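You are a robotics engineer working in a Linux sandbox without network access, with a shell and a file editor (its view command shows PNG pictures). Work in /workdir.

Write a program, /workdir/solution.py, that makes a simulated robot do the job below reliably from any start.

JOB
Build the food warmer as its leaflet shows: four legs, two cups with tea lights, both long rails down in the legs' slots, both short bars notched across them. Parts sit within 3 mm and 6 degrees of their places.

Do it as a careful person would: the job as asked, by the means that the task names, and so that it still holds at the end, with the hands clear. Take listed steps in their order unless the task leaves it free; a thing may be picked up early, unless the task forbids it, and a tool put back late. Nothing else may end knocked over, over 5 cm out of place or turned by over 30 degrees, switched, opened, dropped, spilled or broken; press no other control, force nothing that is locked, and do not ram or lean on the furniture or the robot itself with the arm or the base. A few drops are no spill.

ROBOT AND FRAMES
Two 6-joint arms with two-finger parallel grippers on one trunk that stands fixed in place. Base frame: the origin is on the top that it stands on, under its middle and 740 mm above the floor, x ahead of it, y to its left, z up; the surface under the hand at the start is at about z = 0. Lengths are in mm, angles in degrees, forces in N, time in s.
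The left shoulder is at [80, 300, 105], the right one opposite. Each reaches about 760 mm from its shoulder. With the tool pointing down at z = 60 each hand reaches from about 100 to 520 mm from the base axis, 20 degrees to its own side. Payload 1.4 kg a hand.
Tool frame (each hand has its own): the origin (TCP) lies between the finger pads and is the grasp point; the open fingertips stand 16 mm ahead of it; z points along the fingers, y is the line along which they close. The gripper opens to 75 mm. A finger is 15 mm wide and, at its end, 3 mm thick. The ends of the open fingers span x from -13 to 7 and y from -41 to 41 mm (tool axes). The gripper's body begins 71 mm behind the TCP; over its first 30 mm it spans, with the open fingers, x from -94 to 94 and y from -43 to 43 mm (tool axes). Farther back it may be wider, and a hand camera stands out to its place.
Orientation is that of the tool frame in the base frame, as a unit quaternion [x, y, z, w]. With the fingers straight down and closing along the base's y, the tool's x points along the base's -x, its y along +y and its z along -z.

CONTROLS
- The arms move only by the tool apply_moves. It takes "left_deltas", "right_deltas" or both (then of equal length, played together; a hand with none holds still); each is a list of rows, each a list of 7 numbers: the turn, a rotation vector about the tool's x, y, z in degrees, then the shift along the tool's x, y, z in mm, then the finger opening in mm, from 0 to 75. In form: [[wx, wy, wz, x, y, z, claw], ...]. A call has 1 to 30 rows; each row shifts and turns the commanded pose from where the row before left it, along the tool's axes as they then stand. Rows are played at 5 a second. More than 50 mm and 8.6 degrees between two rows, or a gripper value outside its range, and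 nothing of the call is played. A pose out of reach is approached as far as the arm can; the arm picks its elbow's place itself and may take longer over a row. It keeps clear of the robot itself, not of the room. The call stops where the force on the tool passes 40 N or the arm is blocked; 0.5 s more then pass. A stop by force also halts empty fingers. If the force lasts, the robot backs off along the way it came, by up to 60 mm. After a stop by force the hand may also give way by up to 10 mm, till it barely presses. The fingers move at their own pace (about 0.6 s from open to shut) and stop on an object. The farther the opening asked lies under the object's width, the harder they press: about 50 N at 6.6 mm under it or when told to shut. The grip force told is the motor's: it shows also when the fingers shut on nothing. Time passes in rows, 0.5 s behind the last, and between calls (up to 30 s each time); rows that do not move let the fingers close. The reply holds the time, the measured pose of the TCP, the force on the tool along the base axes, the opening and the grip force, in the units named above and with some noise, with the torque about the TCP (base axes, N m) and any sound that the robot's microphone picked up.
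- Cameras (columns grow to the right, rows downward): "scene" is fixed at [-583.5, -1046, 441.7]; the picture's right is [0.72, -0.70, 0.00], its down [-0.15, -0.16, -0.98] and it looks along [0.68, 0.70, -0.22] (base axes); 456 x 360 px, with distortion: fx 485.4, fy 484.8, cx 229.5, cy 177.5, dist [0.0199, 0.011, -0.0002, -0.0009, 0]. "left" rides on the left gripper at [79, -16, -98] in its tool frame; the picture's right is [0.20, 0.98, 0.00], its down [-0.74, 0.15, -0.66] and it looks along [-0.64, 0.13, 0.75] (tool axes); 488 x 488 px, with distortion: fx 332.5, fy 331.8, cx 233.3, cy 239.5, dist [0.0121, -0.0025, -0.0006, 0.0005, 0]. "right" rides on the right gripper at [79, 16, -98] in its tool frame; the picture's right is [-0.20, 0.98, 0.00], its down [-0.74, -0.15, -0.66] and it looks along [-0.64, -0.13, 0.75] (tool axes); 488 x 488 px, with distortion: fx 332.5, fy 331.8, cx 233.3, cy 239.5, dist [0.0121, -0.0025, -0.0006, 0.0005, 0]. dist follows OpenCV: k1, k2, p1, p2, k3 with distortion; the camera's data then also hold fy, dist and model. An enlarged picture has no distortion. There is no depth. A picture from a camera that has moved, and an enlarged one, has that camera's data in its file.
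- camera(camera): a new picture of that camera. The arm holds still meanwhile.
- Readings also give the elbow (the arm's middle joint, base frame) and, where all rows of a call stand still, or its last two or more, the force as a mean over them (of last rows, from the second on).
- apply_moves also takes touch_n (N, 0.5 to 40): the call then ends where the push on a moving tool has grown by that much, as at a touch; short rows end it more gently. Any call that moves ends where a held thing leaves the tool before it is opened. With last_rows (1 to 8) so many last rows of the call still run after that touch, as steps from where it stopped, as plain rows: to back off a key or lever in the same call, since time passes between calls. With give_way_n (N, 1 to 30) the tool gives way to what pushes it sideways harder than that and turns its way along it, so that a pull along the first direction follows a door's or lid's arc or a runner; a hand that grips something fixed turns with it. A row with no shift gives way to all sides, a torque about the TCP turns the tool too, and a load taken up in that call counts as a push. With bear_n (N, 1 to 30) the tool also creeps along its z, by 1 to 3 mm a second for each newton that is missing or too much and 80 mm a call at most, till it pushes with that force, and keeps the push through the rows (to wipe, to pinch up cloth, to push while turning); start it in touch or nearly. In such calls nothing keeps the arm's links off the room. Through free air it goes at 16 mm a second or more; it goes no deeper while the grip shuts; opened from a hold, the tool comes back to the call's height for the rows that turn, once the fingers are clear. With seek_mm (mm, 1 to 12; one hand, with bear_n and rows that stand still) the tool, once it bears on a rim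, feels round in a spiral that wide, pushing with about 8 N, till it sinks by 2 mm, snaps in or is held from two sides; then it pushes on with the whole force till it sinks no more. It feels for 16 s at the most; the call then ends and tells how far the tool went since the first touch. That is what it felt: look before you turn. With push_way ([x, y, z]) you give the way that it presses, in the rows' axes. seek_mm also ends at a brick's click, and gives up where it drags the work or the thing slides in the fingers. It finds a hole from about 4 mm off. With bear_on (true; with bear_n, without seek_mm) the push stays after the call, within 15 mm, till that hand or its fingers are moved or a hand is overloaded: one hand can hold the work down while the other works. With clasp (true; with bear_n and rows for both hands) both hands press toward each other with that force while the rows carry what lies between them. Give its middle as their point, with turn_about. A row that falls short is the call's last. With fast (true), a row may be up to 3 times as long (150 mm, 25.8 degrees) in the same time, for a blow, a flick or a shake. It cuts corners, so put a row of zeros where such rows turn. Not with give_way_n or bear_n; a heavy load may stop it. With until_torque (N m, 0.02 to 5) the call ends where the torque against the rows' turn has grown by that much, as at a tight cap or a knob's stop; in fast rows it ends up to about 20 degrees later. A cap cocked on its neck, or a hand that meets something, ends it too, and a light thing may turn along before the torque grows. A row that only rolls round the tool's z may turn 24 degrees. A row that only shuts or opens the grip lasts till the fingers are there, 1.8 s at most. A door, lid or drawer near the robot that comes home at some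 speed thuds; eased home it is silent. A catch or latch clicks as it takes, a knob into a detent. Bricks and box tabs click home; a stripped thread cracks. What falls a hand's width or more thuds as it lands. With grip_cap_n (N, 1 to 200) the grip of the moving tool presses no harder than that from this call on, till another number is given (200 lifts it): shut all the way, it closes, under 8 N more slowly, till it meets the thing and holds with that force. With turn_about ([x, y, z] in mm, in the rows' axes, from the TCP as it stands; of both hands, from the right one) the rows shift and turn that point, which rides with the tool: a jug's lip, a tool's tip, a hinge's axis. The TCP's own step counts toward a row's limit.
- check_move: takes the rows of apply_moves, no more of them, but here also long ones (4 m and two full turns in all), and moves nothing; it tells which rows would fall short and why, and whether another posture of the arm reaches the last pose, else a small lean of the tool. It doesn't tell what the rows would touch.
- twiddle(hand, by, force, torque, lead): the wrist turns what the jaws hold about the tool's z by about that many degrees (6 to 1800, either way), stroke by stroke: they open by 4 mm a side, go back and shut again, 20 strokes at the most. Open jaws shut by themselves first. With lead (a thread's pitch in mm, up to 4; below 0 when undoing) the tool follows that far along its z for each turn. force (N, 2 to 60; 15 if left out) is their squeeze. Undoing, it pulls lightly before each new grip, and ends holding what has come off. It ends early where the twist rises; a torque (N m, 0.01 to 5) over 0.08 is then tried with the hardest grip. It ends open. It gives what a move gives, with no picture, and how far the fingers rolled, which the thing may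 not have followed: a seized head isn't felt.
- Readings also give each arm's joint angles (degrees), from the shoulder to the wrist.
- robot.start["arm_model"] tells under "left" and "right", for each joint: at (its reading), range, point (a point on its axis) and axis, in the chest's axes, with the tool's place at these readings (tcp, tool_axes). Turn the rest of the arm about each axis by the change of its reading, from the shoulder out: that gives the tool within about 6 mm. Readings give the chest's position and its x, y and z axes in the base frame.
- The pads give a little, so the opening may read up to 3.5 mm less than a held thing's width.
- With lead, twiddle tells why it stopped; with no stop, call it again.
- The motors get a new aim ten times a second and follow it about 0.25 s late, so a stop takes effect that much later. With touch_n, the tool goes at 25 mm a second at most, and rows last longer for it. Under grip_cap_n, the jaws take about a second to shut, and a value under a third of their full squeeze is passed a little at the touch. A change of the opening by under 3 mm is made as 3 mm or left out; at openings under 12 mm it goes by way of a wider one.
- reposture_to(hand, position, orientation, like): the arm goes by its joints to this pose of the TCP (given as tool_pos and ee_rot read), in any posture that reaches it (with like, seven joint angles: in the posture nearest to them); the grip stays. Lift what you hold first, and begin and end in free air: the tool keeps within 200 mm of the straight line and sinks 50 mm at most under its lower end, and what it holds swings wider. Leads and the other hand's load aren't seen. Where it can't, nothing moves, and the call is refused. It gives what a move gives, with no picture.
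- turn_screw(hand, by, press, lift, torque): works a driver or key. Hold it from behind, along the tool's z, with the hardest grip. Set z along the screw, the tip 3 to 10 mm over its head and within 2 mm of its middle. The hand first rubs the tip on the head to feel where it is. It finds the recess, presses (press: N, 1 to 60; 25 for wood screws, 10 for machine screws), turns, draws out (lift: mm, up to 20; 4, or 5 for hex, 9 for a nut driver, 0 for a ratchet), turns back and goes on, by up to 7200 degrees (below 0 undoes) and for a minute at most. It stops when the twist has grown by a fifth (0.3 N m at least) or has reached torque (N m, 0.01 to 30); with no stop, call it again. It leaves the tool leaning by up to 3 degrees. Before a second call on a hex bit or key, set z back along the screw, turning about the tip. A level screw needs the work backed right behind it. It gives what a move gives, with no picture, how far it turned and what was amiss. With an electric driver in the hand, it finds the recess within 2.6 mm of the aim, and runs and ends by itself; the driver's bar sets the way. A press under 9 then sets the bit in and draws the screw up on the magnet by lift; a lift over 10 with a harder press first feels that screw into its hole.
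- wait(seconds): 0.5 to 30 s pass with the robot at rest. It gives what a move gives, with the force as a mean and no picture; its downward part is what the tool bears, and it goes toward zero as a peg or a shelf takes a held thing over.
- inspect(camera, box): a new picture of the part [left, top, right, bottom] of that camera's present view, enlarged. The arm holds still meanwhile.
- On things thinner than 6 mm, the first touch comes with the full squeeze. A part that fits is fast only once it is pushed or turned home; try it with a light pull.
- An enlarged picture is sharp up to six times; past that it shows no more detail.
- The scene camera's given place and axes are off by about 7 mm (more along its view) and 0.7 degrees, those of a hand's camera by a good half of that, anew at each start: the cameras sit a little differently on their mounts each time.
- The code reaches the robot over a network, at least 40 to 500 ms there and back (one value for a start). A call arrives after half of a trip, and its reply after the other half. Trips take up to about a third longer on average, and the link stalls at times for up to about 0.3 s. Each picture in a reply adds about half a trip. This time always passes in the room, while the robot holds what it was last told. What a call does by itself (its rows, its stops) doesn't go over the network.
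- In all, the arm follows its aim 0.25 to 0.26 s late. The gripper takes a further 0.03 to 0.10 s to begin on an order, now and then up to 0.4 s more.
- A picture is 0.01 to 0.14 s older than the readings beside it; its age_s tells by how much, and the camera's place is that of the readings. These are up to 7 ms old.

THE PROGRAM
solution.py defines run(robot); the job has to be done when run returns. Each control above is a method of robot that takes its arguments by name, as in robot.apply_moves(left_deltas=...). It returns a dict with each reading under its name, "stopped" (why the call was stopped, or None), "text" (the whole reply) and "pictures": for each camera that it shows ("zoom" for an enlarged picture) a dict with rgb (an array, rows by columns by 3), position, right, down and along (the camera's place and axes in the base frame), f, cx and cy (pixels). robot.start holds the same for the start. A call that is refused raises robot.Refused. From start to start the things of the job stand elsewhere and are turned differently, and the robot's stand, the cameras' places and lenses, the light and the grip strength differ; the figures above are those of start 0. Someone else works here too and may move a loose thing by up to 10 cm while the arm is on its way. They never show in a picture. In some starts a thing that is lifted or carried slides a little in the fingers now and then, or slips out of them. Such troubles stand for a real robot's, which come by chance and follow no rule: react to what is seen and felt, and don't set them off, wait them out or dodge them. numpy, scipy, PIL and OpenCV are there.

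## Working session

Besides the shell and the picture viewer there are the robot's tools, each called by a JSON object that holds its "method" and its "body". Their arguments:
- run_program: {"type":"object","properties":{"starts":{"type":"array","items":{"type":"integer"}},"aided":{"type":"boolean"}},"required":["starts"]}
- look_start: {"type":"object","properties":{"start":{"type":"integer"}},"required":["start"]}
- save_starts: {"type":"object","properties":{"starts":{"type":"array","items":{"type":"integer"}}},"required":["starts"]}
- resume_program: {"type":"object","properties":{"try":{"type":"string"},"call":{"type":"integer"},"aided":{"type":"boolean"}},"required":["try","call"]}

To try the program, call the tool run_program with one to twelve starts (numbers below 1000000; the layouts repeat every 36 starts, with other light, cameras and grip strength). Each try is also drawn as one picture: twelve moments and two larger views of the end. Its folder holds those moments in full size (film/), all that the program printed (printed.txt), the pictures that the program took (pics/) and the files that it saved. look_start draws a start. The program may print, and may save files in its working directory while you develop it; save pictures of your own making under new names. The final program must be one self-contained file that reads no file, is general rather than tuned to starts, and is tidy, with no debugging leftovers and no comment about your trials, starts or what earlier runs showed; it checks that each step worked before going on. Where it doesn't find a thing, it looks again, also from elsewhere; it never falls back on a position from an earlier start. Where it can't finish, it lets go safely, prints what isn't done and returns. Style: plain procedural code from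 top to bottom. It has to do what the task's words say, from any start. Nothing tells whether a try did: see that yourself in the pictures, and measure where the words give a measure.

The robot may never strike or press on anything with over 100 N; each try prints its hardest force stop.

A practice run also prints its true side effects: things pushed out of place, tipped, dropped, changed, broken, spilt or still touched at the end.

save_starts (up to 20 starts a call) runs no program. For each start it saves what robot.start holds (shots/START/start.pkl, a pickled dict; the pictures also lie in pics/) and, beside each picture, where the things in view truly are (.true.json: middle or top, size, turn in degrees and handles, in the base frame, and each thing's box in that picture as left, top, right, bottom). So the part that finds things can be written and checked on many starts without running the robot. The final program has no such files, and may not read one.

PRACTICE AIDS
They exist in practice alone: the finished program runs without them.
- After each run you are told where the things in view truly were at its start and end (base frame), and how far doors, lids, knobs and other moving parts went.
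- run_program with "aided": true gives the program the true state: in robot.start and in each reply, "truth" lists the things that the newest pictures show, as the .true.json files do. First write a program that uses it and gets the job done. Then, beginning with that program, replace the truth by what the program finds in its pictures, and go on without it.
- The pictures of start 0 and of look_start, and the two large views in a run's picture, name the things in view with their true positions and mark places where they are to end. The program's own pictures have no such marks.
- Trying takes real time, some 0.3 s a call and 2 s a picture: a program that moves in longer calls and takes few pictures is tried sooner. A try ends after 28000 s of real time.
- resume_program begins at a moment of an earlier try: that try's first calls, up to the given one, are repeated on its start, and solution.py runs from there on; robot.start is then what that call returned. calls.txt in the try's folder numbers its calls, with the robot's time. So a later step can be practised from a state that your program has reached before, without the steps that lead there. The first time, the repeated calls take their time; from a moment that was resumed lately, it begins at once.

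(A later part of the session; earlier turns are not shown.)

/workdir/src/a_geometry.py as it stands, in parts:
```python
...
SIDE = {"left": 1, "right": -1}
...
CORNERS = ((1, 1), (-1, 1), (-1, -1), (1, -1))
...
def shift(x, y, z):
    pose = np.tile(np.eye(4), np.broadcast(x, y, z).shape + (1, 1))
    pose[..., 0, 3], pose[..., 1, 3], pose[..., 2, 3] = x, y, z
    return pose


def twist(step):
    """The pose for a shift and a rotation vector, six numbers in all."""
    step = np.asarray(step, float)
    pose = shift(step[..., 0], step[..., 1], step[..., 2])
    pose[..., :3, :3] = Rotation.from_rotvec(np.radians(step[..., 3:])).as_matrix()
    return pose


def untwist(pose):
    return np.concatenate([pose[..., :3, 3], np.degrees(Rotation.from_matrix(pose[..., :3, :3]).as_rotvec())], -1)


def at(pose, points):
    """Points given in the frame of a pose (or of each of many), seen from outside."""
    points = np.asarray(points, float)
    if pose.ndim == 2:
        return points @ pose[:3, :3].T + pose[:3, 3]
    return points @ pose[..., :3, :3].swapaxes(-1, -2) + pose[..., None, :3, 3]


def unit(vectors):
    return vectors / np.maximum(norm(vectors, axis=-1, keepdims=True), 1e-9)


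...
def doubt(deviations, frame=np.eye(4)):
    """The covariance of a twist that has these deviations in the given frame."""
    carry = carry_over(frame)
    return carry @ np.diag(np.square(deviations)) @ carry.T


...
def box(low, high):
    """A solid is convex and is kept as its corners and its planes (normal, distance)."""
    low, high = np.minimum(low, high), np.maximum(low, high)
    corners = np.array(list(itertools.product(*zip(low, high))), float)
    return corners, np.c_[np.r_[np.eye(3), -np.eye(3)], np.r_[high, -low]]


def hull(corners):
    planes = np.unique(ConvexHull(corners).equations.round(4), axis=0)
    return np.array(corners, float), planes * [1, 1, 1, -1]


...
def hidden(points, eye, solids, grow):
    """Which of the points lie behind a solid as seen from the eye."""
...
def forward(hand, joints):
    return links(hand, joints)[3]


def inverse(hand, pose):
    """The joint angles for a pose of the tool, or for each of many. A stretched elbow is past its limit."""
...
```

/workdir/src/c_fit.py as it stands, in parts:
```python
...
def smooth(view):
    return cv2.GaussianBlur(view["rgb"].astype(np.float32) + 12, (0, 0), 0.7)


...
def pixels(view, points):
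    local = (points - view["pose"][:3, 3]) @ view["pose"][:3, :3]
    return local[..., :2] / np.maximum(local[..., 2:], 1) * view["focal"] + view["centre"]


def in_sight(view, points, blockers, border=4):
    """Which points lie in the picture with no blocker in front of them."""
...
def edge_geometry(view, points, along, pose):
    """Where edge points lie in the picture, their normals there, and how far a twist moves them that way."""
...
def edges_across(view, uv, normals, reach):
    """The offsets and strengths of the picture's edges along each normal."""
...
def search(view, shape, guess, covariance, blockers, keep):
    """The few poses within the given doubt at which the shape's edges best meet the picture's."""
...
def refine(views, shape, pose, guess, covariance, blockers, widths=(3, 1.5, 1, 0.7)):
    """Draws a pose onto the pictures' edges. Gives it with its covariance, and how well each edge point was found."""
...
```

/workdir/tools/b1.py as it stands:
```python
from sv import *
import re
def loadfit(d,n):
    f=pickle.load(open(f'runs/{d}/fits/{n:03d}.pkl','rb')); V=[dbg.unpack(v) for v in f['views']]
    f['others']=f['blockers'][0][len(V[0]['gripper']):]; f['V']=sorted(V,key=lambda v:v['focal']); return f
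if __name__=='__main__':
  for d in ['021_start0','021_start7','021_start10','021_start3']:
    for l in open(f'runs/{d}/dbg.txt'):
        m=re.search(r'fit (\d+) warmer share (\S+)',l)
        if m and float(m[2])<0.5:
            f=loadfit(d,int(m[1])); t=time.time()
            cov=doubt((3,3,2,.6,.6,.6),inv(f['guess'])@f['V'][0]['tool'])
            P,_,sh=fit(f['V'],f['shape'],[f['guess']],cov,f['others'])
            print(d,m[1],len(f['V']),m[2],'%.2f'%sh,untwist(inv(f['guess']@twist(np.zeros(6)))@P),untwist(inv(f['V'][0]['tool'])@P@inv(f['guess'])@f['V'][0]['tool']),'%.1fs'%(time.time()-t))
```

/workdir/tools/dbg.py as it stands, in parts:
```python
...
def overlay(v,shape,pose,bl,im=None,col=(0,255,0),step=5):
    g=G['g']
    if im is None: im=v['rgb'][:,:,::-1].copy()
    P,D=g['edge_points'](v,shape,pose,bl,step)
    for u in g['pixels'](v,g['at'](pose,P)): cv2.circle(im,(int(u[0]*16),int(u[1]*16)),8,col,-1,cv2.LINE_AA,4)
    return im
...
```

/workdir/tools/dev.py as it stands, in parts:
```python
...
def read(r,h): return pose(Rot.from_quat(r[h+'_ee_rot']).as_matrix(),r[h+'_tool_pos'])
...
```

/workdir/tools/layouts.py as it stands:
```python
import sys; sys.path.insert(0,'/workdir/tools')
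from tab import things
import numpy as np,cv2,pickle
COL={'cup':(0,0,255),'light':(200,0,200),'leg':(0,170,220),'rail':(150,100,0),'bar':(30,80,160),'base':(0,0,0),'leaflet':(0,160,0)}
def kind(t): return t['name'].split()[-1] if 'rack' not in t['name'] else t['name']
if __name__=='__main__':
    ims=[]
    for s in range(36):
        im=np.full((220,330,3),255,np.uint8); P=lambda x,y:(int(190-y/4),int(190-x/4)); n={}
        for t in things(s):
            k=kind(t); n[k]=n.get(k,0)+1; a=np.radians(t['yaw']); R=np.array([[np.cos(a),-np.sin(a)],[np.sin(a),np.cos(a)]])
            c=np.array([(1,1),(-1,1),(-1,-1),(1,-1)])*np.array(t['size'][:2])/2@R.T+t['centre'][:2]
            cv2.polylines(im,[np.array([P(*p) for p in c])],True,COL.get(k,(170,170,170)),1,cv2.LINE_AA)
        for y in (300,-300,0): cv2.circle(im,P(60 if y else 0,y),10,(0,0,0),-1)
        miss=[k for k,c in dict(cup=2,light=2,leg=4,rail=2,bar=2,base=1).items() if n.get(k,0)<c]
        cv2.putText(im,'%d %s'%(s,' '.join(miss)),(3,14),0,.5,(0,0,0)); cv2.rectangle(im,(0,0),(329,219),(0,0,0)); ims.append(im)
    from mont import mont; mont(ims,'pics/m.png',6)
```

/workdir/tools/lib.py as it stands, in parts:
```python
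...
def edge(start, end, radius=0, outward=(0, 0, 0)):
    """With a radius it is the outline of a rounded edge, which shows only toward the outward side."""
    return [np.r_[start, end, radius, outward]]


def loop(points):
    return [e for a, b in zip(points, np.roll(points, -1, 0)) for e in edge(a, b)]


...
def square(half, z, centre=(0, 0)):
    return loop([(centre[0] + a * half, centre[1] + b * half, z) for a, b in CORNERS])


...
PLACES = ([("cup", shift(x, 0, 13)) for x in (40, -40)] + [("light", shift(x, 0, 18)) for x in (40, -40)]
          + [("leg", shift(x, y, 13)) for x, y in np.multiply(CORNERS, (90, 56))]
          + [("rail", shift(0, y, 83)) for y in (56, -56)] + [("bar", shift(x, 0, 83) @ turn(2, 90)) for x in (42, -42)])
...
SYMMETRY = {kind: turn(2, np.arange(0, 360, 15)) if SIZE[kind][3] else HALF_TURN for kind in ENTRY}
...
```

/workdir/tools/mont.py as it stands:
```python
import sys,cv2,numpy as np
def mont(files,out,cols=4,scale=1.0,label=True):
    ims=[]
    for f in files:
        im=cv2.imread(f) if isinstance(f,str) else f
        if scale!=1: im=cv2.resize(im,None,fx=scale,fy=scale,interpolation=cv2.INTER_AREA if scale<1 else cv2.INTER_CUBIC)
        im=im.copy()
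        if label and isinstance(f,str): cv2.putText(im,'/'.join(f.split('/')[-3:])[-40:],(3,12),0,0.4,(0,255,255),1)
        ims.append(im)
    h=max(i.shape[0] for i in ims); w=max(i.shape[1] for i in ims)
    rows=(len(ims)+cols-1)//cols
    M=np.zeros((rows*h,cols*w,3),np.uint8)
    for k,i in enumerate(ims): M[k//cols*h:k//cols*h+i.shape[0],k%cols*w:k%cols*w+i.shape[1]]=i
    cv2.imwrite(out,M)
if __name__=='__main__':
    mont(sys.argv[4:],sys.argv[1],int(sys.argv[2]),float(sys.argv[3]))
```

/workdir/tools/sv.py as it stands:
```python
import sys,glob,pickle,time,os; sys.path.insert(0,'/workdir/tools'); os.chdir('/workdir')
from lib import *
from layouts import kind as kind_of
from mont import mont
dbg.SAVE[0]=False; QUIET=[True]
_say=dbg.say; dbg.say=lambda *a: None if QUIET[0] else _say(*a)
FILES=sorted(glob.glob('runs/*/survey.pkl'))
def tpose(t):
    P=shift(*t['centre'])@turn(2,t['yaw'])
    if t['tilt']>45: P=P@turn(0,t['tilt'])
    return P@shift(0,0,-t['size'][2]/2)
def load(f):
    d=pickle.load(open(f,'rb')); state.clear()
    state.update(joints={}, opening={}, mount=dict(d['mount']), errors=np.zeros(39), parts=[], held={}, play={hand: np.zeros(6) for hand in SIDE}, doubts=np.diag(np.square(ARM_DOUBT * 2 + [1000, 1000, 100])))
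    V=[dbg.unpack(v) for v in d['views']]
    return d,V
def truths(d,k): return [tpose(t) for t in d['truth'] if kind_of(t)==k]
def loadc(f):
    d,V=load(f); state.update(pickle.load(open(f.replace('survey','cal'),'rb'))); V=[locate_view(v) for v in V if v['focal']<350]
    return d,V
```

```bash
cd /workdir && cat > tools/b2.py <<'E'
from b1 import *
def brute(f,cov,n=40):
    V=[dict(v,image=smooth(v),maps={}) for v in f['V']]; B=[v['gripper']+f['others'] for v in V]; R=[]; rg=np.random.default_rng(1)
    ev=lambda r:(r[2]-.3).sum()
    for i in range(n):
        s=f['guess']@twist(rg.multivariate_normal(np.zeros(6),cov*.6))
        R.append(refine(V[:1],f['shape'],s,f['guess'],cov,B,(6,4,3,2,1.5,1,.7)))
    R.sort(key=lambda r:-ev(r)); e1=[round(ev(r)) for r in R[:8]]
    R=[refine(V,f['shape'],r[0],f['guess'],cov,B,(3,2,1.5,1,.7)) for r in R[:8]]; e2=[round(ev(r)) for r in R]
    r=max(R,key=ev); return r,e1,e2,V,B
if __name__=='__main__':
    ims=[]
    for d,n in [('021_start0',n) for n in (186,189,254,288,305,320,339,368,385)]+[('021_start10',n) for n in (323,271,225)]:
        f=loadfit(d,n); cov=doubt((3,3,2,.6,.6,.6),inv(f['guess'])@f['V'][0]['tool'])
        t=time.time(); r,e1,e2,V,B=brute(f,cov); print(d,n,e1,e2,'%.2f'%r[2].mean(),untwist(inv(f['guess'])@r[0]),'%.1fs'%(time.time()-t))
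        ims.append(dbg.overlay(V[0],f['shape'],r[0],B[0]))
    mont(ims,'pics/m.png',4)
E
python tools/b2.py
```

```text
021_start0 186 [227, 227, 226, 226, 226, 226, 226, 226] [166, 169, 165, 167, 167, 166, 169, 166] 0.48 [-0.66 -1.99  0.45 -0.28  0.16  0.01] 3.3s
021_start0 189 [314, 314, 314, 314, 314, 314, 313, 313] [221, 221, 222, 221, 219, 219, 217, 218] 0.46 [ 0.2  -0.81  0.47 -0.12  0.06  0.08] 3.9s
021_start0 254 [127, 127, 127, 127, 127, 127, 127, 127] [35, 36, 35, 34, 37, 35, 36, 36] 0.38 [-1.29 -1.8   1.31 -1.45 -0.57  1.27] 2.1s
021_start0 288 [193, 192, 192, 192, 192, 191, 191, 191] [35, 32, 70, 73, 70, 70, 32, 74] 0.35 [-3.48 -2.46 -1.   -0.32  1.73  0.01] 3.7s
021_start0 305 [192, 191, 191, 191, 191, 191, 191, 191] [111, 106, 100, 100, 101, 99, 103, 98] 0.38 [-2.47 -1.29 -2.1   0.55  0.97 -0.01] 3.6s
021_start0 320 [195, 195, 194, 194, 194, 194, 194, 194] [123, 122, 122, 121, 121, 124, 120, 119] 0.40 [ 3.1  -1.83 -1.42 -0.38 -0.48  0.07] 4.5s
021_start0 339 [219, 218, 218, 218, 217, 217, 216, 216] [126, 127, 126, 128, 126, 127, 129, 129] 0.40 [ 0.07  0.    0.08 -0.04 -0.22 -0.34] 5.0s
021_start0 368 [313, 313, 312, 312, 312, 311, 311, 311] [162, 174, 175, 166, 178, 177, 177, 173] 0.38 [ 0.36 -2.85 -1.08 -0.11  0.39  0.34] 7.4s
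021_start0 385 [368, 368, 368, 368, 367, 367, 367, 367] [-81, -71, -71, -75, -78, -73, -72, -76] 0.27 [-0.84 -1.69  0.29  0.27 -0.39  0.48] 10.2s
021_start10 323 [293, 293, 293, 292, 292, 292, 292, 292] [164, 171, 166, 161, 162, 160, 163, 164] 0.39 [-1.48  1.05 -0.44 -0.47  0.73  0.9 ] 5.4s
021_start10 271 [287, 287, 287, 287, 287, 287, 286, 286] [239, 238, 243, 237, 243, 240, 240, 236] 0.46 [-3.63  0.99 -1.24 -0.34  0.85 -0.12] 4.6s
021_start10 225 [203, 203, 203, 203, 202, 202, 202, 202] [192, 190, 191, 191, 191, 189, 189, 192] 0.48 [ 0.96 -1.33  2.33 -0.98  1.32 -0.36] 3.5s
```

View /workdir/pics/m.png

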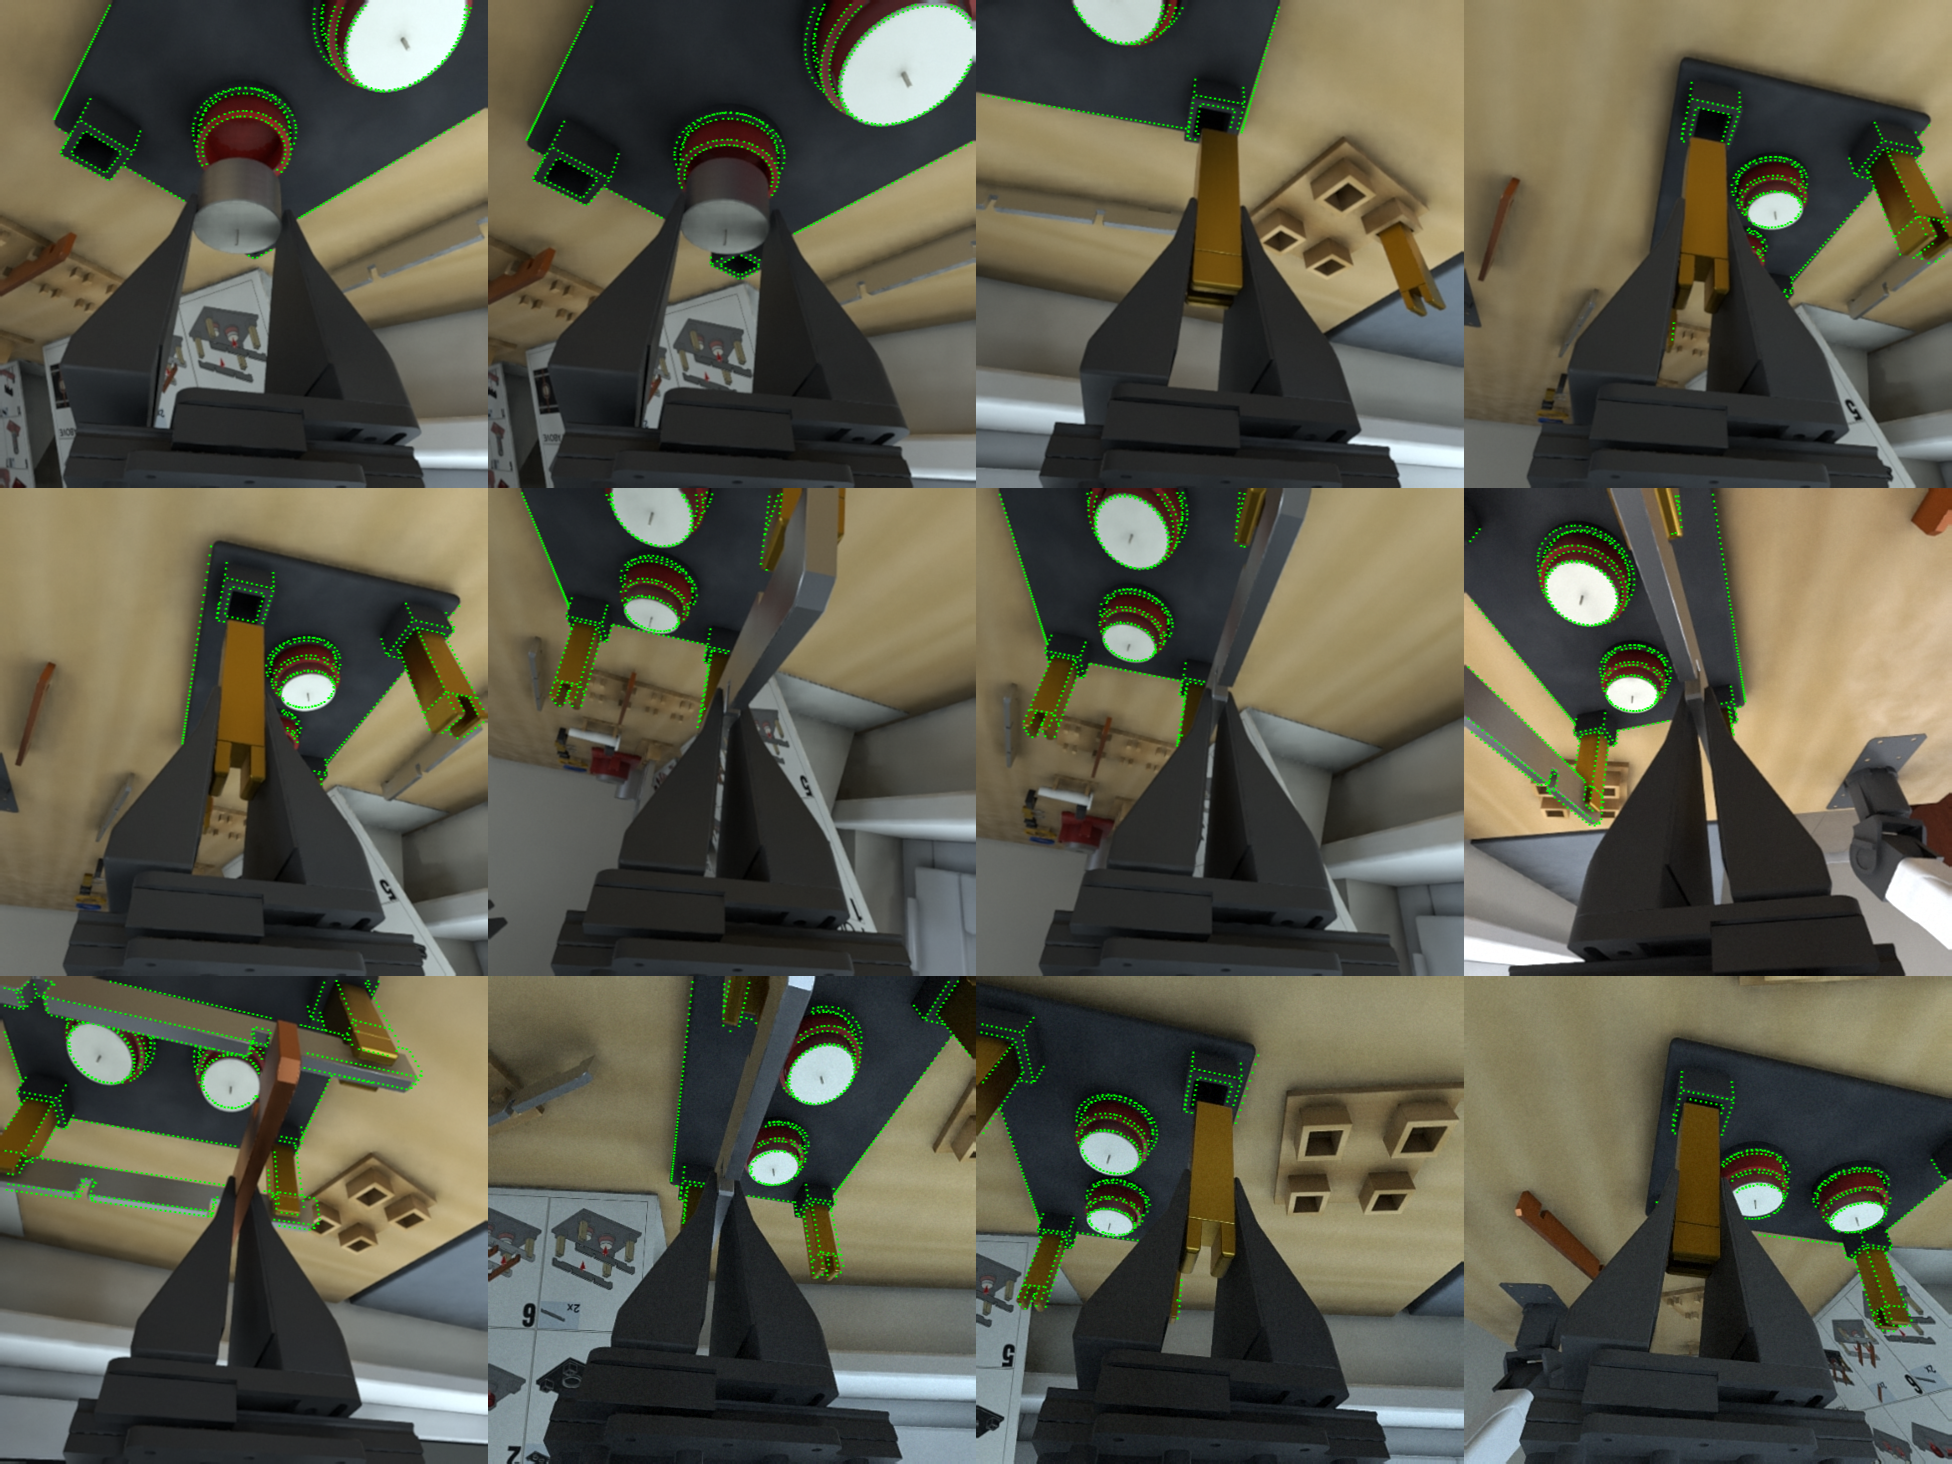

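```bash
cd /workdir && ls runs/021_start0/pics | sed -n 60,66p; ls runs/021_start0/pics | wc -l; sed -n 184,190p runs/021_start0/calls.txt; python - <<'E'
import json,glob,numpy as np,pickle
np.set_printoptions(precision=2,suppress=True,linewidth=170)
F=sorted(glob.glob('runs/021_start0/pics/*.json')); F=[f for f in F if 'true' not in f]
print(F[-3:]); print(open(F[-1]).read()[:700])
D=[json.load(open(f)) for f in F]
out=[]
for f,a,b in zip(F[1:],D,D[1:]):
    if 'zoom' in f and 'position' in a: out.append((f.split('/')[-1],np.subtract(b['position'],a['position']),np.degrees(np.linalg.norm(np.subtract(b['along'],a['along'])))))
print(len(out))
for o in out:
    if np.linalg.norm(o[1])>.35: print(o)
E
```

```text
076_left.png
079_left.json
079_left.png
084_right.json
084_right.png
087_right.json
087_right.png
540
184 276.1 s apply_moves
185 278.1 s apply_moves
186 279.4 s apply_moves
187 279.6 s camera
188 279.8 s inspect
189 281.5 s apply_moves
190 284.6 s apply_moves
['runs/021_start0/pics/970_zoom.json', 'runs/021_start0/pics/982_left.json', 'runs/021_start0/pics/983_zoom.json']
{"position": [230.8, 31.2, 240.2], "right": [-0.3432, 0.9391, -0.0174], "down": [0.5712, 0.2234, 0.7898], "along": [0.7456, 0.2612, -0.6131], "f": 597.4, "cx": 182.3, "cy": 427.5, "age_s": 0.103}
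112
('107_zoom.json', array([ 0.3,  0.1, -0.6]), np.float64(0.13115603407416082))
('119_zoom.json', array([ 0.1, -0.1, -0.5]), np.float64(0.03757135518590065))
('218_zoom.json', array([ 0.5, -0.4, -0.5]), np.float64(0.218701825597482))
('230_zoom.json', array([ 0.4, -0.3, -0.4]), np.float64(0.19157707324503193))
('272_zoom.json', array([ 0.4, -0.3, -0.2]), np.float64(0.15342008189798448))
('283_zoom.json', array([-0.2, -0.3, -0.1]), np.float64(0.024308540536243685))
('307_zoom.json', array([ 1.3,  0.2, -0.6]), np.float64(0.3734348855536932))
('310_zoom.json', array([ 0.4,  0. , -0.2]), np.float64(0.11242243747377852))
('323_zoom.json', array([ 0.3, -0.3,  0.1]), np.float64(0.2129214777650723))
('341_zoom.json', array([ 0.6, -0.2, -0.4]), np.float64(0.2166659428825139))
('344_zoom.json', array([1.2, 0.2, 0.4]), np.float64(0.3118806697293833))
('354_zoom.json', array([ 0.3, -0.6,  0.6]), np.float64(0.42185415991090447))
('399_zoom.json', array([ 0.6,  0. , -0.4]), np.float64(0.24179905106040347))
('413_zoom.json', array([ 0.4, -0.5, -0.2]), np.float64(0.21885187832566097))
('426_zoom.json', array([ 0.3, -0.5, -0.4]), np.float64(0.18662951367247782))
('470_zoom.json', array([ 0.2, -0.7,  0.1]), np.float64(0.18618924527513545))
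('508_zoom.json', array([ 0.1,  0. , -0.7]), np.float64(0.20378297359605171))
('609_zoom.json', array([ 0.2, -0.9, -0.9]), np.float64(0.3378508203185381))
('654_zoom.json', array([0.5, 0. , 0.1]), np.float64(0.17807837976889018))
('657_zoom.json', array([ 0.1, -0.3, -0.2]), np.float64(0.09203064915032463))
('669_zoom.json', array([ 0.5, -0.5, -0.4]), np.float64(0.25197117852887213))
('722_zoom.json', array([ 0.4, -0.4, -0.2]), np.float64(0.19665060082069172))
('764_zoom.json', array([ 0.8, -0.2, -0.5]), np.float64(0.18592458381188842))
('767_zoom.json', array([ 5.1, -1.8,  1.4]), np.float64(0.5469871760288999))
('779_zoom.json', array([ 0.4, -0.2,  0.4]), np.float64(0.23053987682544386))
('804_zoom.json', array([-0.1,  0.4,  1.6]), np.float64(0.39317597971144225))
('820_zoom.json', array([ 0.7, -0.4,  0.1]), np.float64(0.23188869746753749))
('912_zoom.json', array([0.4, 0.2, 0.3]), np.float64(0.224625763437053))
('967_zoom.json', array([ 0.5, -0.6, -0.4]), np.float64(0.32593191541544053))
('970_zoom.json', array([ 0.4, -0.3, -0.7]), np.float64(0.13388100190491037))
('983_zoom.json', array([ 0.2, -0.2,  0.6]), np.float64(0.2732233818677845))
```

```bash
cd /workdir && cat > tools/b3.py <<'E'
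from sv import *
import json
for d in ['021_start0','021_start3']:
    L=pickle.load(open(f'runs/{d}/log.pkl','rb')); LOG=L['log']; led={l['call']:l for l in L['led']}
    calls=[l.split() for l in open(f'runs/{d}/calls.txt')]
    F=[f for f in sorted(glob.glob(f'runs/{d}/pics/*.json'),key=lambda f:int(f.split('/')[-1].split('_')[0])) if 'true' not in f and not f.split('/')[-1].startswith('000')]
    pc=[c for c in calls if c[3] in('camera','inspect')]; print(len(F),len(pc))
    M={}; rows=[]; hand=None
    def cam(j):
        C=shift(*j['position']); C[:3,:3]=Rotation.from_matrix(np.c_[j['right'],j['down'],j['along']]).as_matrix(); return C
    S=pickle.load(open(f'runs/{d}/surveyed.pkl','rb'))
    for f,c in zip(F,pc):
        n=int(c[0]); j=json.load(open(f)); 
        if 'zoom' not in f: hand=f.split('_')[-1][:-5]
        l=[x for x in LOG if x['call']<n][-1]
        rows.append((hand,n,c[3],float(c[1])-l['r']['time'],l,cam(j)))
    for h in SIDE:
        T=np.array([untwist(inv(forward(h,r[4]['q'][h]))@r[5]) for r in rows if r[0]==h]); M[h]=twist(np.median(T,0))
    out=[]
    for h,n,k,dt,l,C in rows:
        if k=='inspect' and l['call'] in led:
            e=led[l['call']]; q=inverse(h,C@inv(M[h])); out.append((np.abs(e['end']-e['start']).max(),dt,*(q-l['q'][h]),*(e['way']*e['moving'])))
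    out=np.array(out)
    for a,b in((0,1),(1,3),(3,8),(8,200)):
        o=out[(out[:,0]>=a)&(out[:,0]<b)]; w=o[:,8:]; print(a,b,len(o),'dt %.2f'%o[:,1].mean(),'along',(o[:,2:8]*w).sum(0)/np.abs(w).sum(0),'rms',np.sqrt((o[:,2:8]**2).mean(0)),'max',np.abs(o[:,2:8]).max(0))
E
python tools/b3.py
```

```text
267 267
0 1 34 dt 0.35 along [ nan 0.1  0.07 0.08 0.05 0.06] rms [0.04 0.12 0.15 0.1  0.07 0.08] max [0.1  0.31 0.35 0.29 0.17 0.22]
1 3 16 dt 0.39 along [0.04 0.02 0.15 0.15 0.06 0.1 ] rms [0.08 0.1  0.18 0.24 0.12 0.17] max [0.2  0.24 0.36 0.66 0.39 0.45]
3 8 41 dt 0.40 along [0.   0.06 0.1  0.32 0.03 0.08] rms [0.05 0.16 0.27 0.47 0.09 0.15] max [0.13 0.56 1.34 1.09 0.31 0.55]
8 200 20 dt 0.44 along [0.02 0.11 0.12 0.46 0.09 0.22] rms [0.06 0.21 0.21 0.61 0.15 0.28] max [0.17 0.69 0.52 1.45 0.42 0.76]
374 374
0 1 73 dt 0.74 along [0.03 0.09 0.02 0.06 0.01 0.09] rms [0.06 0.1  0.1  0.1  0.07 0.11] max [0.14 0.41 0.33 0.35 0.13 0.34]
1 3 22 dt 0.75 along [ 0.04  0.02 -0.01  0.01  0.05  0.13] rms [0.08 0.07 0.12 0.12 0.07 0.16] max [0.15 0.14 0.36 0.36 0.14 0.4 ]
3 8 45 dt 0.80 along [0.03 0.01 0.07 0.24 0.04 0.07] rms [0.06 0.09 0.17 0.35 0.08 0.11] max [0.15 0.29 0.54 0.92 0.21 0.43]
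8 200 30 dt 0.84 along [0.02 0.07 0.08 0.39 0.13 0.14] rms [0.05 0.14 0.16 0.55 0.13 0.19] max [0.13 0.37 0.42 1.11 0.35 0.64]/workdir/tools/b3.py:25: RuntimeWarning: invalid value encountered in divide
  o=out[(out[:,0]>=a)&(out[:,0]<b)]; w=o[:,8:]; print(a,b,len(o),'dt %.2f'%o[:,1].mean(),'along',(o[:,2:8]*w).sum(0)/np.abs(w).sum(0),'rms',np.sqrt((o[:,2:8]**2).mean(0)),'max',np.abs(o[:,2:8]).max(0))
```

```bash
cd /workdir && cat > tools/b4.py <<'E'
from b1 import *
from scipy.optimize import least_squares
def leg(zb,zs,zc,cx,cy,sl,w=8.87,ci=None):
    E=square(w,zb)+square(w,zs); S=[box((-w,-w,zb),(w,w,zs))]
    for a,b in CORNERS: E+=edge((a*w,b*w,zb),(a*w,b*w,zc))+edge((a*w,b*sl,zs),(a*w,b*sl,zc))
    for s in (1,-1):
        lo=[(a*w,s*(w if b>0 else sl),zc) for a,b in CORNERS]; hi=[(a*(9-cx),s*(9-cx if b>0 else sl+cy),88) for a,b in CORNERS]
        E+=loop(lo)+loop(hi); S.append(hull(lo+hi+[(x,y,zs) for x,y,_ in lo]))
    return np.array(E),S
def solve(D,make,x0,rounds=(4,3,2,1.5,1,1),free=None):
    x=np.array(x0,float); n=len(x); poses=[d['P'] for d in D]
    for w in rounds:
        sh=make(*x); obs=[]
        for d,P in zip(D,poses):
            v=d['v']; eye=at(inv(P),v['pose'][:3,3]); E=sh[0]
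            L=norm(pixels(v,at(P,E[:,:3]))-pixels(v,at(P,E[:,3:6])),axis=1); c=np.clip(L/5,0,60).astype(int); idx=np.repeat(np.arange(len(E)),c); t=(np.arange(len(idx))-np.repeat(np.cumsum(c)-c,c)+.5)/np.repeat(c,c)
            p=E[idx,:3]+(E[idx,3:6]-E[idx,:3])*t[:,None]; k=in_sight(v,at(P,p),d['B'])&~hidden(p,eye,sh[1],-.15); idx,t,p=idx[k],t[k],p[k]
            uv,nr,_=edge_geometry(v,p,unit(E[idx,3:6]-E[idx,:3]),P); off,st=edges_across(v,uv,nr,int(3*w+1))
            vt=st*np.exp(-.5*(off/w)**2); k=vt.argmax(1); i=np.arange(len(k)); obs.append((idx,t,uv+nr*off[i,k][:,None],nr,vt[i,k]))
        def res(y):
            E=make(*y[:n])[0]; out=[]
            for j,(d,P,(idx,t,uv,nr,wt)) in enumerate(zip(D,poses,obs)):
                tw=y[n+6*j:n+6*j+6]; p=E[idx,:3]+(E[idx,3:6]-E[idx,:3])*t[:,None]; Q=P@twist(tw)
                out+=[((pixels(d['v'],at(Q,p))-uv)*nr).sum(1)*wt, untwist(inv(d['P'])@Q)/d['sd']]
            return np.concatenate(out+[(y[:n]-x0)*.5])
        sp=np.zeros((len(res(np.r_[x,np.zeros(6*len(D))])),n+6*len(D)),bool); sp[:,:n]=1; r0=0
        for j,o in enumerate(obs): m=len(o[0])+6; sp[r0:r0+m,n+6*j:n+6*j+6]=1; r0+=m
        r=least_squares(res,np.r_[x,np.zeros(6*len(D))],loss='cauchy',f_scale=w/2,max_nfev=8,jac_sparsity=sp,diff_step=None); x=r.x[:n]; poses=[P@twist(r.x[n+6*j:n+6*j+6]) for j,P in enumerate(poses)]
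        print(w,x,'%.3f'%np.mean([o[4].mean() for o in obs]))
    return x,poses
def checks(kind,tag='CHECK',pat='021_*'):
    out=[]
    for d in sorted(glob.glob('runs/'+pat)):
        d=d[5:]; L=open(f'runs/{d}/dbg.txt').read().split('\n')
        for i,l in enumerate(L):
            if f'{tag} {kind}' in l:
                fs=[re.search(r'fit (\d+) (\w+) share (\S+)',x) for x in L[i-4:i]]; fs=[m for m in fs if m]
                a=[m for m in fs if m[2]==kind][-1]; b=max([m for m in fs if m[2]=='warmer' and int(m[1])>int(a[1])],key=lambda m:float(m[3]))
                if tag=='PASSED' and float(l.split('height')[1].split()[0])>3: continue
                if float(a[3])>.6: out.append((d,loadfit(d,int(a[1])),loadfit(d,int(b[1]))))
    return out
def seat_near(kind,base,P):
    return min((base@p@s for k,p in PLACES if k==kind for s in SYMMETRY[kind]),key=lambda Q:norm(untwist(inv(Q)@P)))
if __name__=='__main__':
    D=[]
    for d,a,b in checks('leg'):
        v=a['V'][1]; v['image']=smooth(v); D.append(dict(v=v,B=v['gripper']+a['others'],P=seat_near('leg',b['res'][0],a['res'][0]),sd=np.array([.6,.6,.15,.3,.3,1])))
    print(len(D)); x,P=solve(D,leg,[2,74,86.8,1.2,1.2,3.75,8.87],(6,5,4,3,2,1.5,1,1))
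    print(np.array([untwist(inv(d['P'])@p) for d,p in zip(D,P)]))
    mont([dbg.overlay(d['v'],leg(*x),p,d['B']) for d,p in zip(D,P)][:12],'pics/m.png',4)
E
python tools/b4.py
```

```text
19
6 [ 2.05 73.96 86.7   1.3   1.16  3.76  8.82] 0.925
5 [ 2.06 73.92 86.61  1.39  1.22  3.68  8.81] 0.949
4 [ 2.05 73.89 86.56  1.43  1.27  3.65  8.82] 0.952
3 [ 2.05 73.89 86.55  1.45  1.29  3.63  8.83] 0.940
2 [ 2.05 73.87 86.54  1.46  1.32  3.62  8.83] 0.906
1.5 [ 2.05 73.86 86.52  1.47  1.34  3.62  8.83] 0.866
1 [ 2.05 73.86 86.5   1.48  1.36  3.6   8.84] 0.784
1 [ 2.05 73.86 86.5   1.49  1.36  3.61  8.84] 0.785
[[ 0.04 -0.29  0.07  0.01  0.02 -0.02]
 [-0.05  0.21  0.06 -0.15 -0.03  0.08]
 [ 0.2  -0.09 -0.21  0.21  0.18 -0.01]
 [-0.21 -0.02  0.03  0.08 -0.1   0.05]
 [ 0.08 -0.1  -0.2   0.17  0.24  0.07]
 [ 0.01  0.18 -0.09 -0.08  0.03 -0.02]
 [ 0.08 -0.05 -0.   -0.18  0.08 -0.05]
 [ 0.02 -0.17  0.09  0.08  0.02 -0.04]
 [ 0.05  0.02  0.11 -0.04  0.07  0.01]
 [-0.3   0.04  0.06 -0.04 -0.08  0.01]
 [ 0.11 -0.42  0.    0.21  0.12  0.01]
 [-0.32 -0.06 -0.03  0.06 -0.04  0.01]
 [ 0.22 -0.4   0.15  0.13  0.27  0.06]
 [ 0.01  0.31  0.06 -0.35  0.01 -0.02]
 [ 0.04  0.09  0.12  0.02  0.07 -0.06]
 [-0.16  0.03  0.06  0.02 -0.07  0.01]
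 [-0.14 -0.28 -0.03  0.03 -0.13 -0.12]
 [ 0.3   0.12 -0.02 -0.11  0.19  0.16]
 [-0.14 -0.01  0.07  0.03  0.03  0.07]]
```

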